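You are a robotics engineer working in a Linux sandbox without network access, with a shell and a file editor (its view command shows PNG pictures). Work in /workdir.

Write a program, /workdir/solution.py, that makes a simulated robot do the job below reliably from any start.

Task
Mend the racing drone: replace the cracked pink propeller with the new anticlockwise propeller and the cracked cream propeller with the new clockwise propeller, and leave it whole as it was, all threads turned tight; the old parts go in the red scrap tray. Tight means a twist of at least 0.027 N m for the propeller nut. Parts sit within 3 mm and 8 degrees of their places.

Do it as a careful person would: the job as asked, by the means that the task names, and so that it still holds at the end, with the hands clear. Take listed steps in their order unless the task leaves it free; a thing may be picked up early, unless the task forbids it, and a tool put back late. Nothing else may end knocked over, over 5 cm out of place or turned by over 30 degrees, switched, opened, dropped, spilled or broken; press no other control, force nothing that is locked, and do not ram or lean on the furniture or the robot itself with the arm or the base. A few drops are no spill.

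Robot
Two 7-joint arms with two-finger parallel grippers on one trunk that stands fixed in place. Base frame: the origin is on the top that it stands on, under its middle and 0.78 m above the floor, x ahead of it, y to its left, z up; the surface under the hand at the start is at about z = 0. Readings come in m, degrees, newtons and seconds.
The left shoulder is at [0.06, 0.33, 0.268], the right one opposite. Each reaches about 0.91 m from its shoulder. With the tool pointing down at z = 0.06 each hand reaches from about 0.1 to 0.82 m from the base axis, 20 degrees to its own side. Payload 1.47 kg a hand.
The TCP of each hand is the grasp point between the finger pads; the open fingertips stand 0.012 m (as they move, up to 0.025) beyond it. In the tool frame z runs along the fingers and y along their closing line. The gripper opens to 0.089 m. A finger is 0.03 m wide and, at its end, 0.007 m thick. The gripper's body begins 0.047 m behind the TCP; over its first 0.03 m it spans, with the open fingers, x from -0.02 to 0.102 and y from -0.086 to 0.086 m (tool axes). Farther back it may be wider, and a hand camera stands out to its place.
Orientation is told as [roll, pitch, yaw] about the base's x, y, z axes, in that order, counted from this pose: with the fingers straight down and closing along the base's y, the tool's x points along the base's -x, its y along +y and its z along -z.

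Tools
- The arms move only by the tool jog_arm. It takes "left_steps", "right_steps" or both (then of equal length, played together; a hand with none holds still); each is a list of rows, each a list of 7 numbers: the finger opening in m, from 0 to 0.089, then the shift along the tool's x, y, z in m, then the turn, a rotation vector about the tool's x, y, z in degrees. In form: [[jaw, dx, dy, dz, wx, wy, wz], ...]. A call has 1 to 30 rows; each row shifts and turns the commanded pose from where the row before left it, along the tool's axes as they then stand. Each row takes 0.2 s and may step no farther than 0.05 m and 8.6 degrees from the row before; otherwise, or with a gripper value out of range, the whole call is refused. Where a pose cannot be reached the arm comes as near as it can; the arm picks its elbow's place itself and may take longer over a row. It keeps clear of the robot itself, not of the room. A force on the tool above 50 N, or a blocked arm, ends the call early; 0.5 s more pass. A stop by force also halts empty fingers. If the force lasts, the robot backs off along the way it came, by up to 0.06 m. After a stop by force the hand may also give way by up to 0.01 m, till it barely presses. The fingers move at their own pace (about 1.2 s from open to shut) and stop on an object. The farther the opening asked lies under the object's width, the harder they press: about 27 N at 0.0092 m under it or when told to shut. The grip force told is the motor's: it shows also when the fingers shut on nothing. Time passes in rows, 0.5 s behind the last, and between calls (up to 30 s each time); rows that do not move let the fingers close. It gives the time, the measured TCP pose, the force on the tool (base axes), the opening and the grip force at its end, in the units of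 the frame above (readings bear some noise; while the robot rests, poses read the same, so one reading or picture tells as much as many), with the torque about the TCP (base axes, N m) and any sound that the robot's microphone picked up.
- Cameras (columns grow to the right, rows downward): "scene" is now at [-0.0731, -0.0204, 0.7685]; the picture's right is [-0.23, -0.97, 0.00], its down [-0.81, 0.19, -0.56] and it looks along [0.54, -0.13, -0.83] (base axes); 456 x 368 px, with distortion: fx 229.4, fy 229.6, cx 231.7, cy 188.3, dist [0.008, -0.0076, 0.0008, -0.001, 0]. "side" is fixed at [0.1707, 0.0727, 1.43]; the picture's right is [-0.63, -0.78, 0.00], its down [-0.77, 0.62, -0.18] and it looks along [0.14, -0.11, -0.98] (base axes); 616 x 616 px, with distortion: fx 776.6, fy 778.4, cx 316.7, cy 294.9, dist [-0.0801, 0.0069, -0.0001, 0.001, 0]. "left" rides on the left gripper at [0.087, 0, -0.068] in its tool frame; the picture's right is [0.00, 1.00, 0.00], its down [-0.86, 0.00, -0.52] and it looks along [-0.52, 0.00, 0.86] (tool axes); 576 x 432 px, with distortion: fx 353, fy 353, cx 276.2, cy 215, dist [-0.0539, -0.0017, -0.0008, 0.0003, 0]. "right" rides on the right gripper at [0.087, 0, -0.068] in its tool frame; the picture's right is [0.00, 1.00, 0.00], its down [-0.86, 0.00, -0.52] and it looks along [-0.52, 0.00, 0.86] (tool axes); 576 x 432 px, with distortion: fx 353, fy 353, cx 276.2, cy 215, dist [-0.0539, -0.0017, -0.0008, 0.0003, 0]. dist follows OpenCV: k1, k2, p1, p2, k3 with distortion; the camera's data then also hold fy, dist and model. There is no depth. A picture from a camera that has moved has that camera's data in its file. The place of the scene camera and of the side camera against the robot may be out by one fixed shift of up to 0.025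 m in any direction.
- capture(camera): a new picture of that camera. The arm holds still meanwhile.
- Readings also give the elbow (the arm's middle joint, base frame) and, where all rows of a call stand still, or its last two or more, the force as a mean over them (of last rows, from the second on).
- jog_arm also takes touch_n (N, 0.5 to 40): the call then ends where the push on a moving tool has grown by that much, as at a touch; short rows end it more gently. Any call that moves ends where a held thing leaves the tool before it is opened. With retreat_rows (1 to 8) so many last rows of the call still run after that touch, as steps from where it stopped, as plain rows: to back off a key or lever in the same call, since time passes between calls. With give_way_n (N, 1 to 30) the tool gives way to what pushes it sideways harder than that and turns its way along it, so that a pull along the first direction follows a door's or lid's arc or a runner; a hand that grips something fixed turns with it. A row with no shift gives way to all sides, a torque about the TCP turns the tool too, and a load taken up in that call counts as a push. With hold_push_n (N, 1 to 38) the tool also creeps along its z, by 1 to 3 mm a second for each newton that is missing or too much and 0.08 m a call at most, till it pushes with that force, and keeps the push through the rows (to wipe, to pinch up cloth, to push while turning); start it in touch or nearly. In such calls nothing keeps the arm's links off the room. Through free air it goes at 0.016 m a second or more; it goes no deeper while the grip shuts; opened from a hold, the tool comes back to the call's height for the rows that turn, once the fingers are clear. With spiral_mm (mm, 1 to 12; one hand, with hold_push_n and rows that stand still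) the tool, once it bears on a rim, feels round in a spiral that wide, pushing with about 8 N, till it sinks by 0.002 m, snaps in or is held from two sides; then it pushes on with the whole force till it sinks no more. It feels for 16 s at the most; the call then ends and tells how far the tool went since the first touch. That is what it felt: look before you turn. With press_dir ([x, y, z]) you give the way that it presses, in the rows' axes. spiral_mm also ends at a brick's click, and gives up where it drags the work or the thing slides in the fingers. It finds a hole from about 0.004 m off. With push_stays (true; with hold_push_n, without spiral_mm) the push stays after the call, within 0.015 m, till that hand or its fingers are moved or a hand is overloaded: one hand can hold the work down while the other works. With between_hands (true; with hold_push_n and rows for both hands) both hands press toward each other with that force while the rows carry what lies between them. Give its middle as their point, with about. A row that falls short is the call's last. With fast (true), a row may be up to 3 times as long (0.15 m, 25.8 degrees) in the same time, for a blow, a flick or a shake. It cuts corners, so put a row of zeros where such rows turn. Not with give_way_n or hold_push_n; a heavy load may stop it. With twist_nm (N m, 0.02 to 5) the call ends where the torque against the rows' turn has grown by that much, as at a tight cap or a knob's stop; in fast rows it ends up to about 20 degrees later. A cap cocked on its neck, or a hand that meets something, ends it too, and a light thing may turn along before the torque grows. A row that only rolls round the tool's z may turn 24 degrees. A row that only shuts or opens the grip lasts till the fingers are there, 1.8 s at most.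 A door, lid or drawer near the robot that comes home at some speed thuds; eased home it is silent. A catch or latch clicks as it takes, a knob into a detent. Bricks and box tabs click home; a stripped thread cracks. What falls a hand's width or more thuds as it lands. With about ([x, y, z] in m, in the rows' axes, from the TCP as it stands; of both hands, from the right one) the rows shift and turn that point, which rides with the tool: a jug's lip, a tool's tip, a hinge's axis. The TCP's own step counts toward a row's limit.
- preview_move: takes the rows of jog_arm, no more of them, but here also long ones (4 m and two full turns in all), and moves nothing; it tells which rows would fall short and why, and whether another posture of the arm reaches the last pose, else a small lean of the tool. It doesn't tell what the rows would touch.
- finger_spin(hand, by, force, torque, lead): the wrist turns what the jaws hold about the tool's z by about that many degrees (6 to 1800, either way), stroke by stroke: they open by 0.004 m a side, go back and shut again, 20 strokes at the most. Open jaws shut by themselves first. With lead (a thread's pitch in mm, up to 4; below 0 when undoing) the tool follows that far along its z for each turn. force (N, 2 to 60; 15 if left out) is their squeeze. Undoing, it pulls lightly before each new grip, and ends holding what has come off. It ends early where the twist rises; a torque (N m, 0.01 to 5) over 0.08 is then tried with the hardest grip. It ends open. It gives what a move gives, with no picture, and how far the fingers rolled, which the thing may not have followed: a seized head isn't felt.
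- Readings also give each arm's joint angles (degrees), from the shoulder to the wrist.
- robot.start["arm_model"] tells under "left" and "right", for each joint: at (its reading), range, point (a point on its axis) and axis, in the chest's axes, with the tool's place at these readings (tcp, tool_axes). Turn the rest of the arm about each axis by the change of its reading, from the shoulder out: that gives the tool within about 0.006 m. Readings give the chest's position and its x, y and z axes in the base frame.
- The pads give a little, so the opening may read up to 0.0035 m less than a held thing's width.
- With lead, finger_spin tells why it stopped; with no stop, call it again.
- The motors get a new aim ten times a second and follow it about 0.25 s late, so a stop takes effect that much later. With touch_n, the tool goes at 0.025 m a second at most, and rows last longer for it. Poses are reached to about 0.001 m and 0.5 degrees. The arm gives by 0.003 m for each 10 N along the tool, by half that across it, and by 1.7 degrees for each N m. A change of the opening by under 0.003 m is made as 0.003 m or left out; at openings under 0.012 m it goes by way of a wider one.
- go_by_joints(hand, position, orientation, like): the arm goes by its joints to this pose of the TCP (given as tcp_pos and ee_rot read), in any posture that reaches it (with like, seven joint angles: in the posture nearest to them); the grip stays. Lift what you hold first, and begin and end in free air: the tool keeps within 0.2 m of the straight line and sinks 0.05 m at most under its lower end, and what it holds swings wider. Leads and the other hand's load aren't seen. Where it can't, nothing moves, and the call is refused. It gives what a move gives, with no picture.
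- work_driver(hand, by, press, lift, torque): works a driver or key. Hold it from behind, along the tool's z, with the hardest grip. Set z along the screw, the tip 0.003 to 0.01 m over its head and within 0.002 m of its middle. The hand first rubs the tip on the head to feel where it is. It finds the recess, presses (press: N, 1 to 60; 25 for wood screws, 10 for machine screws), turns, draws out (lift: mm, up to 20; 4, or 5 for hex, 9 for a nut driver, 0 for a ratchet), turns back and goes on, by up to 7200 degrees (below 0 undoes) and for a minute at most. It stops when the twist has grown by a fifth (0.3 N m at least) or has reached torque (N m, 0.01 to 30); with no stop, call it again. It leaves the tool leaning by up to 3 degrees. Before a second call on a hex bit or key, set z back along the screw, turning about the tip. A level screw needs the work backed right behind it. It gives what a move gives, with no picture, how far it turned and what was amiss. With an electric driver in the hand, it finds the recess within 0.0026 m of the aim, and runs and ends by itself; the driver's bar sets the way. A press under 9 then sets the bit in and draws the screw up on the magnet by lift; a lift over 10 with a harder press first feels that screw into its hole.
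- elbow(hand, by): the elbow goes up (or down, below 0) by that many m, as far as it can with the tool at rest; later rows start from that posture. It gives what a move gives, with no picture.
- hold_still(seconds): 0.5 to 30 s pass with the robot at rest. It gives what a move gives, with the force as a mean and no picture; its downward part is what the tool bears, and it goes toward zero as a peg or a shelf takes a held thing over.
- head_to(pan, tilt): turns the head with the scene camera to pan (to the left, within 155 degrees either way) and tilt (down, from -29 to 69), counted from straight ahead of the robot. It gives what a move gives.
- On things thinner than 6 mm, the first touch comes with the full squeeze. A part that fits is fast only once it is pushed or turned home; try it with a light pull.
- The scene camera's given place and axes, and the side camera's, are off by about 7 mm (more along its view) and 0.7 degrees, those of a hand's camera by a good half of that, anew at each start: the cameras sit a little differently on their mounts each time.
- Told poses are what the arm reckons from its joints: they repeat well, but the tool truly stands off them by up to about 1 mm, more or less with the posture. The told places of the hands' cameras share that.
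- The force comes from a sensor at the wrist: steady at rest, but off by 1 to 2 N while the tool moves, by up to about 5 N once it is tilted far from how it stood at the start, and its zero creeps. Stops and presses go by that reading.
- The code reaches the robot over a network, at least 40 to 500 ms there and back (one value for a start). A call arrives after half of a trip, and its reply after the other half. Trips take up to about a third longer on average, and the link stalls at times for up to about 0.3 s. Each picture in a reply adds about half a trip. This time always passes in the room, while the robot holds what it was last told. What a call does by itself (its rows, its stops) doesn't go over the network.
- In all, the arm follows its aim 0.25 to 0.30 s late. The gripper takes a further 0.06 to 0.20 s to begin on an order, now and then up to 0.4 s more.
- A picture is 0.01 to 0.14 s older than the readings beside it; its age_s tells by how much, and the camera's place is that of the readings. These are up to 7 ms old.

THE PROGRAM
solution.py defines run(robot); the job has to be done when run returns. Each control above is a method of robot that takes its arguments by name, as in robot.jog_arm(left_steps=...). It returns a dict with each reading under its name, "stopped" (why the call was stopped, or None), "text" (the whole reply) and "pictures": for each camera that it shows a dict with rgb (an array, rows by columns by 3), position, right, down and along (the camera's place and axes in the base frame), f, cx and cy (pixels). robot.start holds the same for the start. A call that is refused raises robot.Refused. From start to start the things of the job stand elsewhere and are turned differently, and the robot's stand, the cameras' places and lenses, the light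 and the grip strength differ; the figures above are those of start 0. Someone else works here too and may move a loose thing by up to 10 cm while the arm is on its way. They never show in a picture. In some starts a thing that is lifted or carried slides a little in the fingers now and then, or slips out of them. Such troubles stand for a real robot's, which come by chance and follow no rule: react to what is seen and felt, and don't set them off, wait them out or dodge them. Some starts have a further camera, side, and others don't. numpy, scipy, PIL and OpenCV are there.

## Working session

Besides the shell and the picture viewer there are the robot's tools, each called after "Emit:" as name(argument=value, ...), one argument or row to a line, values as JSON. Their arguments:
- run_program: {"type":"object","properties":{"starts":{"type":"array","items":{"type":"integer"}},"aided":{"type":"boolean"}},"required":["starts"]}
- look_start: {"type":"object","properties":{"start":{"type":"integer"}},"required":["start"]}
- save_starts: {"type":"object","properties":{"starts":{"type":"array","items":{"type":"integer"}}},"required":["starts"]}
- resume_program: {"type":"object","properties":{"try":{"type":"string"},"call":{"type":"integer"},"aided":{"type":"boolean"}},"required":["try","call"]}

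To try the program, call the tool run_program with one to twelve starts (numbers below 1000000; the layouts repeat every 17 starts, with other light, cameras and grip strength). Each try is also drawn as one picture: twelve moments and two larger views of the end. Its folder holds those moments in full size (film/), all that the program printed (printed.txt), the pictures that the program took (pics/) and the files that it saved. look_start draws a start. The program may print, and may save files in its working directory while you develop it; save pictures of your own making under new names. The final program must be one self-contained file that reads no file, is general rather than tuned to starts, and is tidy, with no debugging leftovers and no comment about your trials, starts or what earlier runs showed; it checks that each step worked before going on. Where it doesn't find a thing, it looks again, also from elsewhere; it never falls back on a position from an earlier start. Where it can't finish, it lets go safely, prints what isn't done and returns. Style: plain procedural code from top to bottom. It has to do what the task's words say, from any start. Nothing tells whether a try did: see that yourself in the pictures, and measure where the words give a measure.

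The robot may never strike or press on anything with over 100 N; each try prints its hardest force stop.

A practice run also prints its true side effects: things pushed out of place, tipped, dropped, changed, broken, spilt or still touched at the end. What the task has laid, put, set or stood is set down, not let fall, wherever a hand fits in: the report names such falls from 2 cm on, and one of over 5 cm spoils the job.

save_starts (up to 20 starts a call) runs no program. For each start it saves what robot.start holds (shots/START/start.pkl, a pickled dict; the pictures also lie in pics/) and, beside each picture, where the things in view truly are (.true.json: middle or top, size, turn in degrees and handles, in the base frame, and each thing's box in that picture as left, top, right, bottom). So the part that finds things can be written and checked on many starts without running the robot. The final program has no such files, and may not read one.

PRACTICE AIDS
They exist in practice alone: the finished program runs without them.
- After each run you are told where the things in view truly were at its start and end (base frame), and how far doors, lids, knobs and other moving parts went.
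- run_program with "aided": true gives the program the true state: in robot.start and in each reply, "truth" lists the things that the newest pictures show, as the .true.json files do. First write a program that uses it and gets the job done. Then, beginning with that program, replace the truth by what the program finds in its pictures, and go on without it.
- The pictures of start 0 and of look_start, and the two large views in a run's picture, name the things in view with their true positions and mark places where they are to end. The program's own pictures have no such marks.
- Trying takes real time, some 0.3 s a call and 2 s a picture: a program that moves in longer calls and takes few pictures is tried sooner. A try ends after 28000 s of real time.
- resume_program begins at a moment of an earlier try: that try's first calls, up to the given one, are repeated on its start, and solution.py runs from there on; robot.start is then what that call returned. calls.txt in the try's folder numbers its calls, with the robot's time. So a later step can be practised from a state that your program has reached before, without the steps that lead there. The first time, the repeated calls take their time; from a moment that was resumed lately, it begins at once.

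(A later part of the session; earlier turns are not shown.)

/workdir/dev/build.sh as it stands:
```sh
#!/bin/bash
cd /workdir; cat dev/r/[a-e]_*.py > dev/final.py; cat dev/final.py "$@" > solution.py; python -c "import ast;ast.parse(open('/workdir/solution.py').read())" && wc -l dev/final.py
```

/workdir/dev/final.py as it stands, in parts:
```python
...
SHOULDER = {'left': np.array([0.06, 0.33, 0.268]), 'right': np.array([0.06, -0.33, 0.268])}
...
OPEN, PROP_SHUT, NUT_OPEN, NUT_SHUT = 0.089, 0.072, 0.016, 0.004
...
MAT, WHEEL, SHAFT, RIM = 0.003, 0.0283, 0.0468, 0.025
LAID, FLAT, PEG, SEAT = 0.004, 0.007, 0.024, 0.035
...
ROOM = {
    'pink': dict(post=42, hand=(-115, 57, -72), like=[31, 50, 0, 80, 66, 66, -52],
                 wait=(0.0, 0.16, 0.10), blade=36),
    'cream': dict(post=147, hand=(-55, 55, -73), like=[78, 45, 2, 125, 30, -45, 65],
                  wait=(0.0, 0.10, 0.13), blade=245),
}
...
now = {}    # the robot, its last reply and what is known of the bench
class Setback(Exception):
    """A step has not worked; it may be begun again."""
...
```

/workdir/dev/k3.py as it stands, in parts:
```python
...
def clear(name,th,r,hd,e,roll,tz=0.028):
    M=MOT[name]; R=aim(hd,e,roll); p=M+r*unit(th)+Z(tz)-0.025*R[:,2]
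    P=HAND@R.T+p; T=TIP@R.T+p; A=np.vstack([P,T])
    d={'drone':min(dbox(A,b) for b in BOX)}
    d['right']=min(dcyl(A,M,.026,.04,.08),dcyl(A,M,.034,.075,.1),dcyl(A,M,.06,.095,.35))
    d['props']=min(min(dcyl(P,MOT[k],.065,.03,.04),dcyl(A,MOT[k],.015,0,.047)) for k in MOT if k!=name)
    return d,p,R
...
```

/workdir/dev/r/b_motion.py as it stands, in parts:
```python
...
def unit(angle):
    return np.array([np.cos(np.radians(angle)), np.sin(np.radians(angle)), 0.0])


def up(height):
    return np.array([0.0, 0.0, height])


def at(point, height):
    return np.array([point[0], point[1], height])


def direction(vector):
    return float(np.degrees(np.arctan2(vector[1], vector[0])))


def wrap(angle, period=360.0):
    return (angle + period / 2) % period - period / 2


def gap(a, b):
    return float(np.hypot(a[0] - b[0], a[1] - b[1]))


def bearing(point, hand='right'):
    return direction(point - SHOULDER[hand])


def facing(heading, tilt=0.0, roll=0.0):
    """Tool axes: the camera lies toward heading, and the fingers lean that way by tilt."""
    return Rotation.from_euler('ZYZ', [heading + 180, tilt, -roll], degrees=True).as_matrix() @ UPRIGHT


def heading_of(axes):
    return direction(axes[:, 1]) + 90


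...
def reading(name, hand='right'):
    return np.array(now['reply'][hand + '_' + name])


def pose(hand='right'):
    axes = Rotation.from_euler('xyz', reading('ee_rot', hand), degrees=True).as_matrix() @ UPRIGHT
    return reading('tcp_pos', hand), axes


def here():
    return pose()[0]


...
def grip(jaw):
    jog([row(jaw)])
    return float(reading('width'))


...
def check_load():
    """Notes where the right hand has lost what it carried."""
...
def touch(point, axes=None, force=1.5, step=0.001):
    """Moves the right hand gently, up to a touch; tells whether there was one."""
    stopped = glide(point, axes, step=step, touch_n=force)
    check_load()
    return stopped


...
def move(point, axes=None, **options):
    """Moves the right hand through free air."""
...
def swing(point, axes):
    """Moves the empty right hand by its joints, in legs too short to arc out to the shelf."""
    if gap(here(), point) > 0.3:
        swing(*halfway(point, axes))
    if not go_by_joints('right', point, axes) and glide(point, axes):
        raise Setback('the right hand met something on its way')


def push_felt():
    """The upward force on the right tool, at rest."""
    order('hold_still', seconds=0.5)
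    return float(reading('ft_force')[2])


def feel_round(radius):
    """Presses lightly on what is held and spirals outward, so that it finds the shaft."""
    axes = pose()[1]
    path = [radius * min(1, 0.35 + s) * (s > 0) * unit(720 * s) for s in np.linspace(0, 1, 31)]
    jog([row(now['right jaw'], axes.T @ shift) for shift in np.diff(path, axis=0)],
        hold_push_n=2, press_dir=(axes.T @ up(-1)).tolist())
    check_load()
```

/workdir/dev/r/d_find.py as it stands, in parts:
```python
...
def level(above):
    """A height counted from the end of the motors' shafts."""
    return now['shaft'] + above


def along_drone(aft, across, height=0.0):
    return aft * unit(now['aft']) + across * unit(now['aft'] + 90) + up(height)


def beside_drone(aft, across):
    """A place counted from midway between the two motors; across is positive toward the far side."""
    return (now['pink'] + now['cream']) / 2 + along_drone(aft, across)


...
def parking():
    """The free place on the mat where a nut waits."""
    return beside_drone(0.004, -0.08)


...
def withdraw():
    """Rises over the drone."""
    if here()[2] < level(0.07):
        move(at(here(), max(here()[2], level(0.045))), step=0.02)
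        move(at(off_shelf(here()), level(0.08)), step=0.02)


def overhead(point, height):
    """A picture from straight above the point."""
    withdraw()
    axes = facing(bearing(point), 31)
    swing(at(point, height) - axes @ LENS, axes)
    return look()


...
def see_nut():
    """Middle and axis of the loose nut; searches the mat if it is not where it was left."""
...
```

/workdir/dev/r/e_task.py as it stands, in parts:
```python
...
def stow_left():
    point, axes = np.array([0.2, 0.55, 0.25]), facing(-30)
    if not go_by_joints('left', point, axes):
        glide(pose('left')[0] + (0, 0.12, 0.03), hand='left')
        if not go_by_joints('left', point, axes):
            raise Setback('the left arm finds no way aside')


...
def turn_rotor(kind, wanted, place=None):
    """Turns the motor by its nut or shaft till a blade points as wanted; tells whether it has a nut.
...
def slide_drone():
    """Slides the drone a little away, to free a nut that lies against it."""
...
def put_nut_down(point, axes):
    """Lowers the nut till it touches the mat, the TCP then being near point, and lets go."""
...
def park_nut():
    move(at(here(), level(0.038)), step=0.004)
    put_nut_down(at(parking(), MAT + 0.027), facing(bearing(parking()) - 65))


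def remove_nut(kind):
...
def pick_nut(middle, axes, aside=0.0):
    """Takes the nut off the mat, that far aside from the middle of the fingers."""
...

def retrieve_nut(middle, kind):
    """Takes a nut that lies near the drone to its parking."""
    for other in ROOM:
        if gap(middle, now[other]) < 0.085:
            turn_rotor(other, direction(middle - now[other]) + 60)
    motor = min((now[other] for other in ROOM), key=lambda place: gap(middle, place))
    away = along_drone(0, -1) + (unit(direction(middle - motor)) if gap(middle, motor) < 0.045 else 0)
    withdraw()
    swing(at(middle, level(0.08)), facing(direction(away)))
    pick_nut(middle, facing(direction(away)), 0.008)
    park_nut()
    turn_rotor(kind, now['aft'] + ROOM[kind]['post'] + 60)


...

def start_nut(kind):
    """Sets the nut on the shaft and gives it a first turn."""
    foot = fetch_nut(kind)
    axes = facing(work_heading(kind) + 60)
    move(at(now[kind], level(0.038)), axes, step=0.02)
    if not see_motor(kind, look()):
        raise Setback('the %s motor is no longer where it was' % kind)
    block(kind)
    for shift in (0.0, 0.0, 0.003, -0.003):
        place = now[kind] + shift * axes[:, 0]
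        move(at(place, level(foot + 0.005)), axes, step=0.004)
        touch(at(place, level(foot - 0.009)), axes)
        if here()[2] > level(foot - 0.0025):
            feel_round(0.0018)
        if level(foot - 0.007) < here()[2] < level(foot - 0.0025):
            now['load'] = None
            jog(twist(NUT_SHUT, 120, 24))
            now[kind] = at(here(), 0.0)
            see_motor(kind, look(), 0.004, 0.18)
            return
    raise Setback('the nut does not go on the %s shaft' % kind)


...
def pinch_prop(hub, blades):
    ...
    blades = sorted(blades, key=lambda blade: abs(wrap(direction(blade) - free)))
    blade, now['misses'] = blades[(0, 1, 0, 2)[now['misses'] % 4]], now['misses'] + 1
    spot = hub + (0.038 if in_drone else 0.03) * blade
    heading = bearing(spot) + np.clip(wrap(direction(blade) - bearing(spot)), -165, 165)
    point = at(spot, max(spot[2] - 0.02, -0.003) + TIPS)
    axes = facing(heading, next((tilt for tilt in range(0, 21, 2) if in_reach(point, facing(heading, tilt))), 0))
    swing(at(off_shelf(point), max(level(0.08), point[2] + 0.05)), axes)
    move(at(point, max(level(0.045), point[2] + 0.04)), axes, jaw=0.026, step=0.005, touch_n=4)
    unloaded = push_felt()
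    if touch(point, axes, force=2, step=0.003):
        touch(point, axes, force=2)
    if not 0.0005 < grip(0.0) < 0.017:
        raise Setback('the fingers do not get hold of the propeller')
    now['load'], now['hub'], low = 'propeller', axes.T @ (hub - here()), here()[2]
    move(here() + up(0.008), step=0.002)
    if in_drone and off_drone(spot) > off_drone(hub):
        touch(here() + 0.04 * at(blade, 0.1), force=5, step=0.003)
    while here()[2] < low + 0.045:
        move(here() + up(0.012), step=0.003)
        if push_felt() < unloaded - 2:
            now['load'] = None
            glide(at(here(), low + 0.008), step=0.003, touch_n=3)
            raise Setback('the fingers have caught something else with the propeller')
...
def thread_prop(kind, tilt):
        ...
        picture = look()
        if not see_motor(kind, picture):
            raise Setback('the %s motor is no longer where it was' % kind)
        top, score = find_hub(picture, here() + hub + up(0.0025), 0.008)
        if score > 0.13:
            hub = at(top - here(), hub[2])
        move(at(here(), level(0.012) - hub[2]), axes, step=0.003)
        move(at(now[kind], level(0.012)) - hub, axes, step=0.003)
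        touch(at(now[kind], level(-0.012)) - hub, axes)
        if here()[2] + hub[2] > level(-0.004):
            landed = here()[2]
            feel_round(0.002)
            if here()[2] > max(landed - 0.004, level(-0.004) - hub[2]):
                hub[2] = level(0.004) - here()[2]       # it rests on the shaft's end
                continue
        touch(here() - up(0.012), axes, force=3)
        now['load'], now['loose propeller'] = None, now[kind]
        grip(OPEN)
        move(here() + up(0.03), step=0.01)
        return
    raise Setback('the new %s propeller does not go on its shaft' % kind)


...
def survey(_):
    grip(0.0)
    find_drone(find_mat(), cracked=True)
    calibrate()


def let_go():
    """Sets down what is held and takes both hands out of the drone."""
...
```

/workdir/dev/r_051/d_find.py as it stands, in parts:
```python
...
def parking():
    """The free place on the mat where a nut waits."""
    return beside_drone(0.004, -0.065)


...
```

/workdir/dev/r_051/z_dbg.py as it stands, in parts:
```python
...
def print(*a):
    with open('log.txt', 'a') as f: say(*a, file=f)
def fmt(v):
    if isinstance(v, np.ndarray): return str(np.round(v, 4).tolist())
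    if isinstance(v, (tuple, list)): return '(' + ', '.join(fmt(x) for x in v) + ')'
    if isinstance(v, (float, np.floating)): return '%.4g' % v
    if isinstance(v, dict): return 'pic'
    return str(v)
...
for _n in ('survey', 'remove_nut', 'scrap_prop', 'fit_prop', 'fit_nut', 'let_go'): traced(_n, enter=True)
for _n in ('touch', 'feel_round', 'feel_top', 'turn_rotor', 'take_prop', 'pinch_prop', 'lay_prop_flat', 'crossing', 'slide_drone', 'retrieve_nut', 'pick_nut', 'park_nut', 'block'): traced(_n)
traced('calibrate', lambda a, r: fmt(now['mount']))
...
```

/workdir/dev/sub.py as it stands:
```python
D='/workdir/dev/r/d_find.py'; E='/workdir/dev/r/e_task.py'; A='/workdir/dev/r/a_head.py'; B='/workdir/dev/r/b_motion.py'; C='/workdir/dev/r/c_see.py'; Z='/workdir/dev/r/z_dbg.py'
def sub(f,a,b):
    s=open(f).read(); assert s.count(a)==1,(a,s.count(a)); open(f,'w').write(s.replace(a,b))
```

```bash
cd /workdir; python - <<'E'
exec(open('dev/sub.py').read())
sub(D,"return beside_drone(0.004, -0.08)","return beside_drone(0.004, -0.065)")
sub(B,'''def feel_round(radius):
    """Presses lightly on what is held and spirals outward, so that it finds the shaft."""
    axes = pose()[1]
''','''def feel_round(radius, unloaded):
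    """Presses lightly on what is held and spirals outward to find the shaft; tells how far it sank."""
    point, axes = pose()
''')
sub(B,'''        hold_push_n=2, press_dir=(axes.T @ up(-1)).tolist())
    check_load()
''','''        hold_push_n=max(unloaded + 1.8, 1), press_dir=(axes.T @ up(-1)).tolist())
    check_load()
    return point[2] - here()[2]
''')
sub(E,'''        touch(at(place, level(foot - 0.009)), axes)
        if here()[2] > level(foot - 0.0025):
            feel_round(0.0018)
        if level(foot - 0.007) < here()[2] < level(foot - 0.0025):
''','''        unloaded = push_felt()
        touch(at(place, level(foot - 0.009)), axes)
        sunk = here()[2] > level(foot - 0.0035) and feel_round(0.0018, unloaded) > 0.003
        if sunk or level(foot - 0.0075) < here()[2] < level(foot - 0.0035):
''')
sub(E,'''        touch(at(now[kind], level(-0.012)) - hub, axes)
        if here()[2] + hub[2] > level(-0.004):
            landed = here()[2]
            feel_round(0.002)
            if here()[2] > max(landed - 0.004, level(-0.004) - hub[2]):
                hub[2] = level(0.004) - here()[2]       # it rests on the shaft's end
                continue
''','''        unloaded = push_felt()
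        touch(at(now[kind], level(-0.012)) - hub, axes)
        threaded = level(-0.004) - hub[2]
        if here()[2] > threaded and feel_round(0.002, unloaded) < 0.004 and here()[2] > threaded:
            hub[2] = level(0.004) - here()[2]       # it rests on the shaft's end
            continue
''')
s=open(E).read()
a=s.index('def retrieve_nut'); b=s.index('def start_nut')
s=s[:a]+'''def clear_blades(point, reach):
    """Turns the propellers within reach of the point out of the fingers' way."""
    for kind in ROOM:
        if gap(point, now[kind]) < reach:
            turn_rotor(kind, direction(point - now[kind]) + 60)


def retrieve_nut(middle, axis):
    """Takes a stray nut to its parking, keeping the fingers off the drone and the mat's ribs."""
    clear_blades(middle, 0.09)
    motor = min((now[kind] for kind in ROOM), key=lambda place: gap(middle, place))
    heading = direction(along_drone(0, -1) + (unit(direction(middle - motor)) if gap(middle, motor) < 0.045 else 0))
    aside = 0.008
    if (middle - parking()) @ along_drone(0, -1) > 0 and gap(middle, motor) > 0.06:
        heading += np.clip(wrap(direction(axis) - heading, 180), -45, 45) * (abs(axis[2]) < 0.5)
        aside = (-0.01, 0.0, 0.01)[now['attempt'] // 2 % 3]
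    withdraw()
    swing(at(middle, level(0.08)), facing(heading))
    pick_nut(middle, facing(heading), aside)
    park_nut()


def right_nut(middle, axis):
    """Stands the nut upright: held at the fingers' corner and tipped, it falls over by a quarter turn."""
    tipped = False
    for _ in range(6):
        free, tipping = bearing(middle) - 65, bearing(parking()) + 85
        top = free if axis[2] < -0.5 else direction(axis)
        if tipped and abs(wrap(top - tipping)) > 135:
            top += 180
        backward = abs(wrap(top - free)) > 97
        held = np.array([-0.0115, 0, pick_nut(middle, facing(top + 180 * backward), 0.0115) - FLAT])
        axes = facing(bearing(parking()) - 162) if backward else facing(tipping, 60)
        move(at(parking(), level(0.038)), facing(heading_of(axes)), step=0.02)
        put_nut_down(at(parking(), FLAT + 0.001) - axes @ held, axes)
        move(at(parking(), level(0.05)), facing(heading_of(axes)))
        tipped = axis[2] < -0.5
        middle, axis = see_nut()
        if axis[2] > 0.5 or gap(middle, parking()) > 0.025:
            return


def fetch_nut(kind):
    """Picks up the nut upright from its parking; tells its foot's depth under the TCP."""
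    if now['misses'] >= 2 and not now['slid']:
        slide_drone()
    now['misses'] += 1
    for _ in range(4):
        middle, axis = see_nut()
        if gap(middle, parking()) > (0.025 if axis[2] > 0.5 else 0.015):
            retrieve_nut(middle, axis)
        elif axis[2] > 0.5:
            now['misses'] = 0
            return pick_nut(middle, facing(bearing(middle) - 65)) - MAT
        else:
            now['misses'] = 0
            clear_blades(middle, 0.12)
            right_nut(*see_nut())
        turn_rotor(kind, now['aft'] + ROOM[kind]['post'] + 60)
    raise Setback('the nut does not stand upright')


'''+s[b:]
open(E,'w').write(s)
sub(Z,"'retrieve_nut',","'retrieve_nut', 'right_nut',")
E
sed -n 1,60p dev/t8.py; ls dev/t*.py; cat dev/t4.py | head -40
```

```text
def init(robot):
    now.clear()
    now.update({'robot': robot, 'reply': robot.start, 'mount': np.zeros(6), 'shaft': SHAFT, 'load': None, 'snapped': False, 'way back': [], 'slid': False, 'peg': np.zeros(3)})
    for hand in SHOULDER:
        now[hand + ' aim'], now[hand + ' jaw'] = pose(hand), min(OPEN, float(reading('width', hand)))
    stow_left(); now['attempt']=0; survey(None); find_tray()
    now['loose propeller'], now['misses'] = None, 0
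def st(kind):
    w='anticlockwise' if kind=='pink' else 'clockwise'
    return ['%s y%s t%s'%(t['centre'],t.get('yaw'),t.get('tilt')) for t in now['truth'] if t['name'].startswith(w) and 'centre' in t and min(gap(t['centre'],now[k]+along_drone(0,TRACK)) for k in ROOM)+abs(t['centre'][2]-0.036)+t.get('tilt',0)/500>0.026]
_see_loose=see_loose
def see_loose(kind,point,height):
    return painted_out(_see_loose(kind,point,height),kind,now[kind])
_find_dropped=find_dropped
def find_dropped(kind,wanted):
    r=_find_dropped(kind,wanted); print('  FOUND',st(kind),fmt(r[0]),'slopes',fmt(np.round(r[1][:,2],2))); return r
def TEST(robot):
    init(robot)
    rng=np.random.default_rng(int(abs(np.array(robot.start['right_tcp_pos'])).sum()*1e4)+SEED)
    for kind in (('pink','cream') if rng.random()<0.5 else ('cream','pink')):
      now['loose propeller'], now['misses'] = None, 0
      for cycle in range(3):
        for now['attempt'] in range(cycle>0,6):
          try:
            tilt=pick_prop(kind) if now['loose propeller'] is None else recover_prop(kind); look(); print('  PICKED',st(kind))
            break
          except (Setback, robot.Refused) as e:
            print('While',e); let_go()
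        else:
            print('GAVE UP'); break
        point, axes = prop_grip(at(now[kind], level(0.014)), now['aft'] + ROOM[kind]['blade'], 0)
        side = beside_drone(-0.01, -0.08)
        if cycle==2:
            move(at(now['tray'],level(0.08)),facing(0)); put_prop_down(now['tray'],facing(0)); break
        stand=beside_drone(0.08,0.42)
        u=rng.random()
        where=at(off_shelf(stand+u*(side-stand)),level(0.08)) if cycle==0 or rng.random()<0.5 else None
        if where is None:
            move(at(side,level(0.08)),axes); move(at(side,point[2]),axes,step=0.005,touch_n=4); where=at(side+u*(point+along_drone(0,-0.025)-side),point[2])
            move(where,axes,step=0.005,touch_n=4)
        else: move(where,facing(rng.uniform(-30,120)),step=0.025)
        print('DROP',kind,cycle,fmt(where-beside_drone(0,0)))
        grip(OPEN); now['load'],now['loose propeller']=None,at(here(),0)
        let_go()
    overhead(beside_drone(-0.03, -0.06), 0.4)
SEED=0
dev/t1.py
dev/t2.py
dev/t3.py
dev/t4.py
dev/t6.py
dev/t7.py
dev/t8.py
dev/t9.py
def TEST(robot):
    now.clear()
    now.update({'robot': robot, 'reply': robot.start, 'mount': np.zeros(6), 'shaft': SHAFT, 'load': None, 'snapped': False, 'way back': []})
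    for hand in SHOULDER:
        now[hand + ' aim'], now[hand + ' jaw'] = pose(hand), min(OPEN, float(reading('width', hand)))
    rng=np.random.default_rng(int(abs(reading('tcp_pos')).sum()*1e4))
    stow_left(); now['attempt']=0; survey(None); find_tray()
    def st(kind):
        w='anticlockwise' if kind=='pink' else 'clockwise'
        return ['%s y%s t%s'%(t['centre'],t.get('yaw'),t.get('tilt')) for t in now['truth'] if t['name'].startswith(w) and 'centre' in t and abs(t['centre'][2]-0.035)+abs(t.get('tilt',0))>0.0005]+near(now['pink'],['drone'],0.3)
    for kind in (('pink','cream') if rng.random()<0.5 else ('cream','pink')):
      now['TESTOUT']=[now[kind]]
      now['loose propeller'], now['lies fair'] = None, True
      for cycle in range(3):
        for now['attempt'] in range(cycle>0,5):
          try:
            places = [beside_drone(*place) for place in ((0.07, 0.43), (0.0, 0.52), (0.04, 0.30), (-0.08, 0.40))]
            if now['loose propeller'] is not None:
                places = round_about(now['loose propeller']) + places
            found = find_loose(kind, places, lambda hub: gap(hub, now['tray']) > TRAY_SIDE / 2)
            if not now['lies fair']:
                print('  FOUND',st(kind))
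                pinch_prop(kind, found[0]); look(); print('  PINCHED',st(kind))
                lay_prop_flat()
                found = find_loose(kind, round_about(here()), lambda hub: gap(hub, now['loose propeller']) < 0.12)
                print('  LAID',st(kind))
            tilt=pick_prop(kind,*found); look(); print('  PICKED',st(kind))
            break
          except (Setback, robot.Refused) as e:
            print('While',e); let_go()
        else:
            print('GAVE UP'); break
        point, axes = prop_grip(at(now[kind], level(0.014)), now['aft'] + ROOM[kind]['blade'], 0)
        side = beside_drone(-0.01, -0.08)
        if cycle==2:
            move(at(now['tray'],level(0.08)),facing(0)); put_prop_down(now['tray'],facing(0)); break
        stand=beside_drone(0.08,0.42)
        u=rng.random()
        where=at(off_shelf(stand+u*(side-stand)),level(0.08)) if cycle==0 or rng.random()<0.4 else None
        if where is None:
```

```bash
cd /workdir; cat > dev/t10.py <<'E'
def TEST(robot):
    now.clear()
    now.update({'robot': robot, 'reply': robot.start, 'mount': np.zeros(6), 'shaft': SHAFT, 'load': None, 'snapped': False, 'way back': [], 'slid': False, 'peg': np.zeros(3)})
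    for hand in SHOULDER:
        now[hand + ' aim'], now[hand + ' jaw'] = pose(hand), min(OPEN, float(reading('width', hand)))
    stow_left(); now['attempt']=0; survey(None)
    now['loose propeller'], now['misses'] = None, 0
    rng=np.random.default_rng(int(abs(np.array(robot.start['right_tcp_pos'])).sum()*1e4)+SEED)
    kind='pink' if rng.random()<0.5 else 'cream'
    remove_nut(kind)
    for cycle in range(5):
        t0=now['reply']['t']
        for now['attempt'] in range(cycle>0,9):
            try:
                turn_rotor(kind, now['aft'] + ROOM[kind]['post'] + 60)
                fetch_nut(kind); break
            except (Setback, robot.Refused) as e:
                print('While',e); let_go()
        else:
            print('GAVE UP'); break
        print('GOT',now['attempt'],'%.0f s'%(now['reply']['t']-t0),fmt(beside_drone(0,0)),fmt(now['aft']))
        if cycle==4:
            park_nut(); break
        u=np.clip(rng.uniform(-0.25,1.1),0,1)
        where=at(parking()+u*(now[kind]-parking()),level(0.038) if u>0 else rng.uniform(0.04,0.085))
        move(where,facing(bearing(where)-65+30*u),step=0.02)
        print('DROP',kind,cycle,fmt(u),fmt(where-beside_drone(0,0)))
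        grip(0.024); now['load'],now['loose nut']=None,at(here(),0)
        let_go()
    overhead(beside_drone(-0.03, -0.06), 0.4)
SEED=0
E
dev/build.sh dev/r/z_dbg.py dev/t10.py
```

```text
1298 dev/final.py
```

Emit:
run_program(
  starts=[220,213,206,207,208,209,210,212],
  aided=true,
)

```text
start 220: the program ran to its end; ended at 855 s after 552 calls; force stops 0; side effects: none; picture: runs/053_start220/film.png
truly, at the start (base frame, m): clockwise propeller middle [0.411, -0.2, 0.035], turned -90.0 degrees; anticlockwise propeller middle [0.451, 0.123, 0.024], turned -71.0 degrees; anticlockwise propeller middle [0.282, -0.196, 0.035], turned -90.0 degrees; clockwise propeller middle [0.491, -0.001, 0.024], turned -71.0 degrees; propeller nut middle [0.422, -0.206, 0.041], turned -90.0 degrees; propeller nut middle [0.423, -0.384, 0.041], turned -90.0 degrees; propeller nut middle [0.286, -0.208, 0.041], turned -90.0 degrees; propeller nut middle [0.289, -0.387, 0.041], turned -90.0 degrees; cracked pink propeller middle [0.433, -0.388, 0.035], turned -90.0 degrees; cracked cream propeller middle [0.296, -0.378, 0.035], turned -90.0 degrees; red scrap tray top [0.245, -0.655, 0.004], turned -90.0 degrees; propeller stand middle [0.451, 0.051, 0.015], turned -71.0 degrees; first screw box lid middle [0.505, -0.138, 0.01], turned to -0.0 degrees (shut 0.0, open 150.0); second screw box lid middle [0.505, -0.178, 0.01], turned to -0.0 degrees (shut 0.0, open 150.0); rear right motor middle [0.422, -0.206, 0.022], turned to -0.0 degrees (shut 0.0, open 360.0); third screw box lid middle [0.505, -0.219, 0.01], turned to -0.0 degrees (shut 0.0, open 150.0)
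truly, at the end (base frame, m): clockwise propeller middle [0.411, -0.196, 0.035], turned -87.0 degrees; anticlockwise propeller middle [0.451, 0.123, 0.024], turned -71.0 degrees; anticlockwise propeller middle [0.282, -0.199, 0.035], turned -87.0 degrees; clockwise propeller middle [0.491, -0.001, 0.024], turned -71.0 degrees; propeller nut middle [0.422, -0.202, 0.041], turned -87.0 degrees; propeller nut middle [0.432, -0.38, 0.041], turned -105.0 degrees; propeller nut middle [0.286, -0.211, 0.041], turned -87.0 degrees; propeller nut middle [0.369, -0.451, 0.007], turned 34.0 degrees; cracked pink propeller middle [0.441, -0.387, 0.035], turned -106.0 degrees; cracked cream propeller middle [0.307, -0.382, 0.035], turned -100.0 degrees; red scrap tray top [0.245, -0.655, 0.004], turned -90.0 degrees; front left motor middle [0.299, -0.39, 0.022], turned to -12.9 degrees (shut 0.0, open 360.0); spare motor middle [0.312, 0.447, 0.02], turned -35.0 degrees; flight battery middle [0.367, 0.55, 0.019], turned -90.0 degrees; spare arm middle [0.239, 0.395, 0.005], turned -90.0 degrees; spare motor middle [0.305, 0.403, 0.02], turned -110.0 degrees
truly, parts that move: first screw box lid turns from 0 (shut) to 150 (open) degrees: -0 at the start, -0 to -0 on the way, -0 at the end; second screw box lid turns from 0 (shut) to 150 (open) degrees: -0 at the start, -0 to -0 on the way, -0 at the end; rear right motor turns from 0 (shut) to 360 (open) degrees: -0 at the start, -0 to -0 on the way, -0 at the end; third screw box lid turns from 0 (shut) to 150 (open) degrees: -0 at the start, -0 to -0 on the way, -0 at the end; battery connector turns from 0 (shut) to 82 (open) degrees: 67.1 at the start, 67.1 to 67.1 on the way, 67.1 at the end; front left motor turns from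 0 (shut) to 360 (open) degrees: -0 at the start, -40.8 to 36.8 on the way, -12.9 at the end; front right motor turns from 0 (shut) to 360 (open) degrees: -0 at the start, -0 to -0 on the way, -0 at the end; rear left motor turns from 0 (shut) to 360 (open) degrees: -0 at the start, -21.1 to -0 on the way, -19.2 at the end

start 213: the program ran to its end; ended at 1233 s after 764 calls; force stops 0; side effects: none; picture: runs/053_start213/film.png
truly, at the start (base frame, m): clockwise propeller middle [0.461, -0.1, 0.035], turned -90.0 degrees; anticlockwise propeller middle [0.553, 0.236, 0.024], turned -87.0 degrees; anticlockwise propeller middle [0.332, -0.096, 0.035], turned -90.0 degrees; clockwise propeller middle [0.557, 0.105, 0.024], turned -87.0 degrees; propeller nut middle [0.472, -0.106, 0.041], turned -90.0 degrees; propeller nut middle [0.473, -0.284, 0.041], turned -90.0 degrees; propeller nut middle [0.336, -0.108, 0.041], turned -90.0 degrees; propeller nut middle [0.339, -0.287, 0.041], turned -90.0 degrees; cracked pink propeller middle [0.483, -0.288, 0.035], turned -90.0 degrees; cracked cream propeller middle [0.346, -0.278, 0.035], turned -90.0 degrees; red scrap tray top [0.295, -0.555, 0.004], turned -90.0 degrees; battery connector middle [0.415, -0.16, 0.055], turned to 67.1 degrees (shut 0.0, open 82.0); drinking glass middle [0.606, -0.488, 0.052], turned -90.0 degrees; soldering iron middle [0.663, -0.592, 0.113], turned -91.0 degrees; coiled cable middle [0.688, -0.444, 0.467], turned -4.0 degrees; front right motor middle [0.336, -0.108, 0.022], turned to -0.0 degrees (shut 0.0, open 360.0)
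truly, at the end (base frame, m): clockwise propeller middle [0.456, -0.104, 0.035], turned -95.0 degrees; anticlockwise propeller middle [0.553, 0.236, 0.024], turned -87.0 degrees; anticlockwise propeller middle [0.328, -0.088, 0.035], turned -95.0 degrees; clockwise propeller middle [0.557, 0.105, 0.024], turned -87.0 degrees; propeller nut middle [0.466, -0.111, 0.041], turned -95.0 degrees; propeller nut middle [0.39, -0.35, 0.007], turned 52.0 degrees; propeller nut middle [0.33, -0.101, 0.041], turned -95.0 degrees; propeller nut middle [0.317, -0.28, 0.041], turned -51.0 degrees; cracked pink propeller middle [0.458, -0.297, 0.035], turned -119.0 degrees; cracked cream propeller middle [0.318, -0.268, 0.035], turned -51.0 degrees; red scrap tray top [0.295, -0.555, 0.004], turned -90.0 degrees; spare arm middle [0.289, 0.495, 0.005], turned -90.0 degrees; spare arm middle [0.317, 0.495, 0.005], turned -90.0 degrees; spare parts tray middle [0.327, 0.495, 0.009], turned -90.0 degrees; front left motor middle [0.317, -0.28, 0.022], turned to 43.7 degrees (shut 0.0, open 360.0); spare motor middle [0.362, 0.547, 0.02], turned -35.0 degrees
truly, parts that move: battery connector turns from 0 (shut) to 82 (open) degrees: 67.1 at the start, 67.1 to 67.1 on the way, 67.1 at the end; front right motor turns from 0 (shut) to 360 (open) degrees: -0 at the start, -0 to -0 on the way, -0 at the end; front left motor turns from 0 (shut) to 360 (open) degrees: -0 at the start, -0.3 to 51.3 on the way, 43.7 at the end; rear left motor turns from 0 (shut) to 360 (open) degrees: -0 at the start, -76.7 to 37.3 on the way, -23.7 at the end; rear right motor turns from 0 (shut) to 360 (open) degrees: 0 at the start, 0 to 0 on the way, -0 at the end; second screw box lid turns from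 0 (shut) to 150 (open) degrees: -0 at the start, -0 to -0 on the way, -0 at the end; third screw box lid turns from 0 (shut) to 150 (open) degrees: -0 at the start, -0 to -0 on the way, -0 at the end; first screw box lid turns from 0 (shut) to 150 (open) degrees: -0 at the start, -0 to -0 on the way, -0 at the end

start 206: the program ran to its end; ended at 1753 s after 963 calls; force stops 0; side effects: none; picture: runs/053_start206/film.png
truly, at the start (base frame, m): clockwise propeller middle [0.461, -0.05, 0.035], turned -90.0 degrees; anticlockwise propeller middle [0.51, 0.273, 0.024], turned -68.0 degrees; anticlockwise propeller middle [0.332, -0.046, 0.035], turned -90.0 degrees; clockwise propeller middle [0.556, 0.151, 0.024], turned -68.0 degrees; propeller nut middle [0.472, -0.056, 0.041], turned -90.0 degrees; propeller nut middle [0.473, -0.234, 0.041], turned -90.0 degrees; propeller nut middle [0.336, -0.058, 0.041], turned -90.0 degrees; propeller nut middle [0.339, -0.237, 0.041], turned -90.0 degrees; cracked pink propeller middle [0.483, -0.238, 0.035], turned -90.0 degrees; cracked cream propeller middle [0.346, -0.228, 0.035], turned -90.0 degrees; red scrap tray top [0.295, -0.505, 0.004], turned -90.0 degrees; front left motor middle [0.339, -0.237, 0.022], turned to -0.0 degrees (shut 0.0, open 360.0); rear left motor middle [0.473, -0.234, 0.022], turned to -0.0 degrees (shut 0.0, open 360.0); battery connector middle [0.415, -0.11, 0.055], turned to 67.1 degrees (shut 0.0, open 82.0); coiled cable middle [0.688, -0.394, 0.467], turned -4.0 degrees; red scrap tray middle [0.295, -0.505, 0.013], turned -90.0 degrees
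truly, at the end (base frame, m): clockwise propeller middle [0.451, -0.019, 0.035], turned -85.0 degrees; anticlockwise propeller middle [0.51, 0.273, 0.024], turned -68.0 degrees; anticlockwise propeller middle [0.322, -0.027, 0.035], turned -85.0 degrees; clockwise propeller middle [0.556, 0.151, 0.024], turned -68.0 degrees; propeller nut middle [0.462, -0.024, 0.041], turned -85.0 degrees; propeller nut middle [0.479, -0.202, 0.041], turned -110.0 degrees; propeller nut middle [0.326, -0.039, 0.041], turned -85.0 degrees; propeller nut middle [0.372, -0.217, 0.007], turned -38.0 degrees; cracked pink propeller middle [0.487, -0.209, 0.035], turned -110.0 degrees; cracked cream propeller middle [0.348, -0.228, 0.035], turned 142.0 degrees; red scrap tray top [0.295, -0.505, 0.004], turned -90.0 degrees; spare arm middle [0.289, 0.545, 0.005], turned -90.0 degrees; spare arm middle [0.317, 0.545, 0.005], turned -90.0 degrees; spare parts tray middle [0.327, 0.545, 0.009], turned -90.0 degrees; front left motor middle [0.346, -0.217, 0.022], turned to -133.8 degrees (shut 0.0, open 360.0); spare motor middle [0.355, 0.553, 0.02], turned -110.0 degrees
truly, parts that move: front left motor turns from 0 (shut) to 360 (open) degrees: -0 at the start, -136.5 to 29.5 on the way, -133.8 at the end; rear left motor turns from 0 (shut) to 360 (open) degrees: -0 at the start, -24.9 to 36.4 on the way, -24.9 at the end; battery connector turns from 0 (shut) to 82 (open) degrees: 67.1 at the start, 67.1 to 67.1 on the way, 67.1 at the end; front right motor turns from 0 (shut) to 360 (open) degrees: -0 at the start, -0 to -0 on the way, -0 at the end

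start 207: the program ran to its end; ended at 2184 s after 1163 calls; force stops 0; side effects: none; picture: runs/053_start207/film.png
truly, at the start (base frame, m): clockwise propeller middle [0.411, -0.1, 0.035], turned -90.0 degrees; anticlockwise propeller middle [0.503, 0.221, 0.024], turned -103.0 degrees; anticlockwise propeller middle [0.282, -0.096, 0.035], turned -90.0 degrees; clockwise propeller middle [0.471, 0.095, 0.024], turned -103.0 degrees; propeller nut middle [0.422, -0.106, 0.041], turned -90.0 degrees; propeller nut middle [0.423, -0.284, 0.041], turned -90.0 degrees; propeller nut middle [0.286, -0.108, 0.041], turned -90.0 degrees; propeller nut middle [0.289, -0.287, 0.041], turned -90.0 degrees; cracked pink propeller middle [0.433, -0.288, 0.035], turned -90.0 degrees; cracked cream propeller middle [0.296, -0.278, 0.035], turned -90.0 degrees; red scrap tray top [0.245, -0.555, 0.004], turned -90.0 degrees; coiled cable middle [0.638, -0.444, 0.467], turned -4.0 degrees; soldering iron middle [0.613, -0.592, 0.113], turned -91.0 degrees; battery connector middle [0.365, -0.16, 0.055], turned to 67.1 degrees (shut 0.0, open 82.0); drinking glass middle [0.556, -0.488, 0.052], turned -90.0 degrees; front right motor middle [0.286, -0.108, 0.022], turned to -0.0 degrees (shut 0.0, open 360.0)
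truly, at the end (base frame, m): clockwise propeller middle [0.408, -0.071, 0.035], turned -86.0 degrees; anticlockwise propeller middle [0.503, 0.221, 0.024], turned -103.0 degrees; anticlockwise propeller middle [0.279, -0.075, 0.035], turned -86.0 degrees; clockwise propeller middle [0.471, 0.095, 0.024], turned -103.0 degrees; propeller nut middle [0.419, -0.077, 0.041], turned -86.0 degrees; propeller nut middle [0.469, -0.202, 0.007], turned 6.0 degrees; propeller nut middle [0.284, -0.088, 0.041], turned -86.0 degrees; propeller nut middle [0.298, -0.266, 0.041], turned -167.0 degrees; cracked pink propeller middle [0.433, -0.243, 0.035], turned 17.0 degrees; cracked cream propeller middle [0.308, -0.271, 0.035], turned -167.0 degrees; red scrap tray top [0.245, -0.555, 0.004], turned -90.0 degrees; spare arm middle [0.239, 0.495, 0.005], turned -90.0 degrees; spare arm middle [0.267, 0.495, 0.005], turned -90.0 degrees; spare motor middle [0.312, 0.547, 0.02], turned -35.0 degrees; spare parts tray middle [0.277, 0.495, 0.009], turned -90.0 degrees; spare motor middle [0.305, 0.503, 0.02], turned -110.0 degrees
truly, parts that move: battery connector turns from 0 (shut) to 82 (open) degrees: 67.1 at the start, 67.1 to 67.1 on the way, 67.1 at the end; front right motor turns from 0 (shut) to 360 (open) degrees: -0 at the start, -0 to -0 on the way, -0 at the end; front left motor turns from 0 (shut) to 360 (open) degrees: -0 at the start, -80.6 to 14.7 on the way, -80.6 at the end; rear left motor turns from 0 (shut) to 360 (open) degrees: -0 at the start, -31.4 to 104.2 on the way, 103.8 at the end; rear right motor turns from 0 (shut) to 360 (open) degrees: -0 at the start, -0 to -0 on the way, -0 at the end; second screw box lid turns from 0 (shut) to 150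 (open) degrees: -0 at the start, -0 to -0 on the way, -0 at the end; third screw box lid turns from 0 (shut) to 150 (open) degrees: -0 at the start, -0 to -0 on the way, -0 at the end; first screw box lid turns from 0 (shut) to 150 (open) degrees: -0 at the start, -0 to -0 on the way, -0 at the end

start 208: the program ran to its end; ended at 1488 s after 811 calls; force stops 0; side effects: none; picture: runs/053_start208/film.png
truly, at the start (base frame, m): clockwise propeller middle [0.411, -0.05, 0.035], turned -90.0 degrees; anticlockwise propeller middle [0.429, 0.264, 0.024], turned -87.0 degrees; anticlockwise propeller middle [0.282, -0.046, 0.035], turned -90.0 degrees; clockwise propeller middle [0.433, 0.133, 0.024], turned -87.0 degrees; propeller nut middle [0.422, -0.056, 0.041], turned -90.0 degrees; propeller nut middle [0.423, -0.234, 0.041], turned -90.0 degrees; propeller nut middle [0.286, -0.058, 0.041], turned -90.0 degrees; propeller nut middle [0.289, -0.237, 0.041], turned -90.0 degrees; cracked pink propeller middle [0.433, -0.238, 0.035], turned -90.0 degrees; cracked cream propeller middle [0.296, -0.228, 0.035], turned -90.0 degrees; red scrap tray top [0.245, -0.505, 0.004], turned -90.0 degrees; coiled cable middle [0.638, -0.394, 0.467], turned -4.0 degrees; battery connector middle [0.365, -0.11, 0.055], turned to 67.1 degrees (shut 0.0, open 82.0); rear right motor middle [0.422, -0.056, 0.022], turned to -0.0 degrees (shut 0.0, open 360.0); first screw box lid middle [0.505, 0.012, 0.01], turned to -0.0 degrees (shut 0.0, open 150.0); second screw box lid middle [0.505, -0.028, 0.01], turned to -0.0 degrees (shut 0.0, open 150.0)
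truly, at the end (base frame, m): clockwise propeller middle [0.4, -0.032, 0.035], turned -88.0 degrees; anticlockwise propeller middle [0.429, 0.264, 0.024], turned -87.0 degrees; anticlockwise propeller middle [0.271, -0.033, 0.035], turned -88.0 degrees; clockwise propeller middle [0.433, 0.133, 0.024], turned -87.0 degrees; propeller nut middle [0.411, -0.037, 0.041], turned -88.0 degrees; propeller nut middle [0.36, -0.284, 0.007], turned 3.0 degrees; propeller nut middle [0.275, -0.045, 0.041], turned -88.0 degrees; propeller nut middle [0.285, -0.224, 0.041], turned -172.0 degrees; cracked pink propeller middle [0.426, -0.223, 0.035], turned -112.0 degrees; cracked cream propeller middle [0.295, -0.229, 0.035], turned -172.0 degrees; red scrap tray top [0.245, -0.505, 0.004], turned -90.0 degrees; spare arm middle [0.239, 0.545, 0.005], turned -90.0 degrees; spare arm middle [0.267, 0.545, 0.005], turned -90.0 degrees; spare parts tray middle [0.277, 0.545, 0.009], turned -90.0 degrees; spare motor middle [0.305, 0.553, 0.02], turned -110.0 degrees; spare motor middle [0.307, 0.51, 0.02], turned -90.0 degrees
truly, parts that move: battery connector turns from 0 (shut) to 82 (open) degrees: 67.1 at the start, 67.1 to 67.1 on the way, 67.1 at the end; rear right motor turns from 0 (shut) to 360 (open) degrees: -0 at the start, -0 to -0 on the way, 0 at the end; first screw box lid turns from 0 (shut) to 150 (open) degrees: -0 at the start, -0 to -0 on the way, -0 at the end; second screw box lid turns from 0 (shut) to 150 (open) degrees: -0 at the start, -0 to -0 on the way, -0 at the end; front left motor turns from 0 (shut) to 360 (open) degrees: -0 at the start, -84.1 to 44.1 on the way, -83.9 at the end; front right motor turns from 0 (shut) to 360 (open) degrees: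 -0 at the start, -0 to -0 on the way, 0 at the end; rear left motor turns from 0 (shut) to 360 (open) degrees: -0 at the start, -82.7 to 15.5 on the way, -24.7 at the end; third screw box lid turns from 0 (shut) to 150 (open) degrees: -0 at the start, -0 to -0 on the way, -0 at the end

start 209: the program ran to its end; ended at 1608 s after 990 calls; force stops 0; side effects: none; picture: runs/053_start209/film.png
truly, at the start (base frame, m): clockwise propeller middle [0.461, -0.05, 0.035], turned -90.0 degrees; anticlockwise propeller middle [0.514, 0.279, 0.024], turned -64.0 degrees; anticlockwise propeller middle [0.332, -0.046, 0.035], turned -90.0 degrees; clockwise propeller middle [0.569, 0.16, 0.024], turned -64.0 degrees; propeller nut middle [0.472, -0.056, 0.041], turned -90.0 degrees; propeller nut middle [0.473, -0.234, 0.041], turned -90.0 degrees; propeller nut middle [0.336, -0.058, 0.041], turned -90.0 degrees; propeller nut middle [0.339, -0.237, 0.041], turned -90.0 degrees; cracked pink propeller middle [0.483, -0.238, 0.035], turned -90.0 degrees; cracked cream propeller middle [0.346, -0.228, 0.035], turned -90.0 degrees; red scrap tray top [0.295, -0.505, 0.004], turned -90.0 degrees; front left motor middle [0.339, -0.237, 0.022], turned to -0.0 degrees (shut 0.0, open 360.0); battery connector middle [0.415, -0.11, 0.055], turned to 67.1 degrees (shut 0.0, open 82.0); rear right motor middle [0.472, -0.056, 0.022], turned to -0.0 degrees (shut 0.0, open 360.0); rear left motor middle [0.473, -0.234, 0.022], turned to -0.0 degrees (shut 0.0, open 360.0); racing drone middle [0.403, -0.147, 0.047], turned -90.0 degrees
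truly, at the end (base frame, m): clockwise propeller middle [0.461, -0.052, 0.035], turned -90.0 degrees; anticlockwise propeller middle [0.514, 0.279, 0.024], turned -64.0 degrees; anticlockwise propeller middle [0.332, -0.048, 0.035], turned -90.0 degrees; clockwise propeller middle [0.569, 0.16, 0.024], turned -64.0 degrees; propeller nut middle [0.472, -0.059, 0.041], turned -90.0 degrees; propeller nut middle [0.472, -0.237, 0.041], turned -92.0 degrees; propeller nut middle [0.336, -0.06, 0.041], turned -90.0 degrees; propeller nut middle [0.258, -0.284, 0.004], turned 25.0 degrees; cracked pink propeller middle [0.482, -0.241, 0.035], turned -92.0 degrees; cracked cream propeller middle [0.347, -0.232, 0.035], turned -101.0 degrees; red scrap tray top [0.295, -0.505, 0.004], turned -90.0 degrees; spare arm middle [0.289, 0.545, 0.005], turned -90.0 degrees; spare arm middle [0.317, 0.545, 0.005], turned -90.0 degrees; spare parts tray middle [0.327, 0.545, 0.009], turned -90.0 degrees; front left motor middle [0.338, -0.239, 0.022], turned to -11.2 degrees (shut 0.0, open 360.0); spare motor middle [0.355, 0.553, 0.02], turned -110.0 degrees
truly, parts that move: front left motor turns from 0 (shut) to 360 (open) degrees: -0 at the start, -13.2 to 41.1 on the way, -11.2 at the end; battery connector turns from 0 (shut) to 82 (open) degrees: 67.1 at the start, 67.1 to 67.1 on the way, 67.1 at the end; rear right motor turns from 0 (shut) to 360 (open) degrees: -0 at the start, -0 to -0 on the way, 0 at the end; rear left motor turns from 0 (shut) to 360 (open) degrees: -0 at the start, -1.5 to 19.3 on the way, -1.4 at the end; front right motor turns from 0 (shut) to 360 (open) degrees: -0 at the start, -0 to -0 on the way, -0 at the end; third screw box lid turns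 from 0 (shut) to 150 (open) degrees: -0 at the start, -0 to -0 on the way, -0 at the end

start 210: the program ran to its end; ended at 1443 s after 794 calls; force stops 0; side effects: none; picture: runs/053_start210/film.png
truly, at the start (base frame, m): clockwise propeller middle [0.461, -0.15, 0.035], turned -90.0 degrees; anticlockwise propeller middle [0.5, 0.169, 0.024], turned -90.0 degrees; anticlockwise propeller middle [0.332, -0.146, 0.035], turned -90.0 degrees; clockwise propeller middle [0.498, 0.038, 0.024], turned -90.0 degrees; propeller nut middle [0.472, -0.156, 0.041], turned -90.0 degrees; propeller nut middle [0.473, -0.334, 0.041], turned -90.0 degrees; propeller nut middle [0.336, -0.158, 0.041], turned -90.0 degrees; propeller nut middle [0.339, -0.337, 0.041], turned -90.0 degrees; cracked pink propeller middle [0.483, -0.338, 0.035], turned -90.0 degrees; cracked cream propeller middle [0.346, -0.328, 0.035], turned -90.0 degrees; red scrap tray top [0.295, -0.605, 0.004], turned -90.0 degrees; coiled cable middle [0.688, -0.494, 0.467], turned -4.0 degrees; battery connector middle [0.415, -0.21, 0.055], turned to 67.1 degrees (shut 0.0, open 82.0); rear right motor middle [0.472, -0.156, 0.022], turned to -0.0 degrees (shut 0.0, open 360.0); first screw box lid middle [0.555, -0.087, 0.01], turned to -0.0 degrees (shut 0.0, open 150.0); second screw box lid middle [0.555, -0.127, 0.01], turned to -0.0 degrees (shut 0.0, open 150.0)
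truly, at the end (base frame, m): clockwise propeller middle [0.448, -0.12, 0.035], turned -84.0 degrees; anticlockwise propeller middle [0.5, 0.169, 0.024], turned -90.0 degrees; anticlockwise propeller middle [0.32, -0.13, 0.035], turned -84.0 degrees; clockwise propeller middle [0.498, 0.038, 0.024], turned -90.0 degrees; propeller nut middle [0.459, -0.126, 0.041], turned -84.0 degrees; propeller nut middle [0.479, -0.302, 0.041], turned -107.0 degrees; propeller nut middle [0.324, -0.142, 0.041], turned -84.0 degrees; propeller nut middle [0.421, -0.286, 0.007], turned 126.0 degrees; cracked pink propeller middle [0.488, -0.309, 0.035], turned -107.0 degrees; cracked cream propeller middle [0.355, -0.312, 0.035], turned -101.0 degrees; red scrap tray top [0.295, -0.605, 0.004], turned -90.0 degrees; front left motor middle [0.346, -0.32, 0.022], turned to -16.7 degrees (shut 0.0, open 360.0); spare arm middle [0.289, 0.445, 0.005], turned -90.0 degrees; spare motor middle [0.362, 0.497, 0.02], turned -35.0 degrees; spare arm middle [0.317, 0.445, 0.005], turned -90.0 degrees; spare parts tray middle [0.327, 0.445, 0.009], turned -90.0 degrees
truly, parts that move: battery connector turns from 0 (shut) to 82 (open) degrees: 67.1 at the start, 67.1 to 67.1 on the way, 67.1 at the end; rear right motor turns from 0 (shut) to 360 (open) degrees: -0 at the start, -0 to -0 on the way, -0 at the end; first screw box lid turns from 0 (shut) to 150 (open) degrees: -0 at the start, -0 to -0 on the way, -0 at the end; second screw box lid turns from 0 (shut) to 150 (open) degrees: -0 at the start, -0 to -0 on the way, -0 at the end; front left motor turns from 0 (shut) to 360 (open) degrees: -0 at the start, -26.2 to 26 on the way, -16.7 at the end; front right motor turns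 from 0 (shut) to 360 (open) degrees: -0 at the start, -0 to -0 on the way, -0 at the end; rear left motor turns from 0 (shut) to 360 (open) degrees: -0 at the start, -23 to 3.6 on the way, -22.9 at the end; third screw box lid turns from 0 (shut) to 150 (open) degrees: -0 at the start, -0 to -0 on the way, -0 at the end

start 212: the program ran to its end; ended at 886 s after 557 calls; force stops 0; side effects: none; picture: runs/053_start212/film.png
truly, at the start (base frame, m): clockwise propeller middle [0.411, 0.0, 0.035], turned -90.0 degrees; anticlockwise propeller middle [0.485, 0.321, 0.024], turned -102.0 degrees; anticlockwise propeller middle [0.282, 0.004, 0.035], turned -90.0 degrees; clockwise propeller middle [0.455, 0.194, 0.024], turned -102.0 degrees; propeller nut middle [0.422, -0.006, 0.041], turned -90.0 degrees; propeller nut middle [0.423, -0.184, 0.041], turned -90.0 degrees; propeller nut middle [0.286, -0.008, 0.041], turned -90.0 degrees; propeller nut middle [0.289, -0.187, 0.041], turned -90.0 degrees; cracked pink propeller middle [0.433, -0.188, 0.035], turned -90.0 degrees; cracked cream propeller middle [0.296, -0.178, 0.035], turned -90.0 degrees; red scrap tray top [0.245, -0.455, 0.004], turned -90.0 degrees; coiled cable middle [0.638, -0.344, 0.467], turned -4.0 degrees; battery connector middle [0.365, -0.06, 0.055], turned to 67.1 degrees (shut 0.0, open 82.0); rear right motor middle [0.422, -0.006, 0.022], turned to -0.0 degrees (shut 0.0, open 360.0); racing drone middle [0.353, -0.097, 0.047], turned -90.0 degrees; front right motor middle [0.286, -0.008, 0.022], turned to -0.0 degrees (shut 0.0, open 360.0)
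truly, at the end (base frame, m): clockwise propeller middle [0.398, 0.026, 0.035], turned -85.0 degrees; anticlockwise propeller middle [0.485, 0.321, 0.024], turned -102.0 degrees; anticlockwise propeller middle [0.269, 0.018, 0.035], turned -85.0 degrees; clockwise propeller middle [0.455, 0.194, 0.024], turned -102.0 degrees; propeller nut middle [0.409, 0.02, 0.041], turned -85.0 degrees; propeller nut middle [0.426, -0.157, 0.041], turned -115.0 degrees; propeller nut middle [0.274, 0.006, 0.041], turned -85.0 degrees; propeller nut middle [0.371, -0.228, 0.007], turned -45.0 degrees; cracked pink propeller middle [0.434, -0.165, 0.035], turned -116.0 degrees; cracked cream propeller middle [0.301, -0.164, 0.035], turned -97.0 degrees; red scrap tray top [0.245, -0.455, 0.004], turned -90.0 degrees; spare arm middle [0.239, 0.595, 0.005], turned -90.0 degrees; spare arm middle [0.267, 0.595, 0.005], turned -90.0 degrees; spare parts tray middle [0.277, 0.595, 0.009], turned -90.0 degrees; spare motor middle [0.307, 0.56, 0.02], turned -90.0 degrees; spare motor middle [0.305, 0.603, 0.02], turned -110.0 degrees
truly, parts that move: battery connector turns from 0 (shut) to 82 (open) degrees: 67.1 at the start, 67.1 to 67.1 on the way, 67.1 at the end; rear right motor turns from 0 (shut) to 360 (open) degrees: -0 at the start, -0 to -0 on the way, -0 at the end; front right motor turns from 0 (shut) to 360 (open) degrees: -0 at the start, -0 to -0 on the way, -0 at the end; front left motor turns from 0 (shut) to 360 (open) degrees: -0 at the start, -41.8 to 30.4 on the way, -12.6 at the end; rear left motor turns from 0 (shut) to 360 (open) degrees: -0 at the start, -30.8 to -0 on the way, -30.8 at the end
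```

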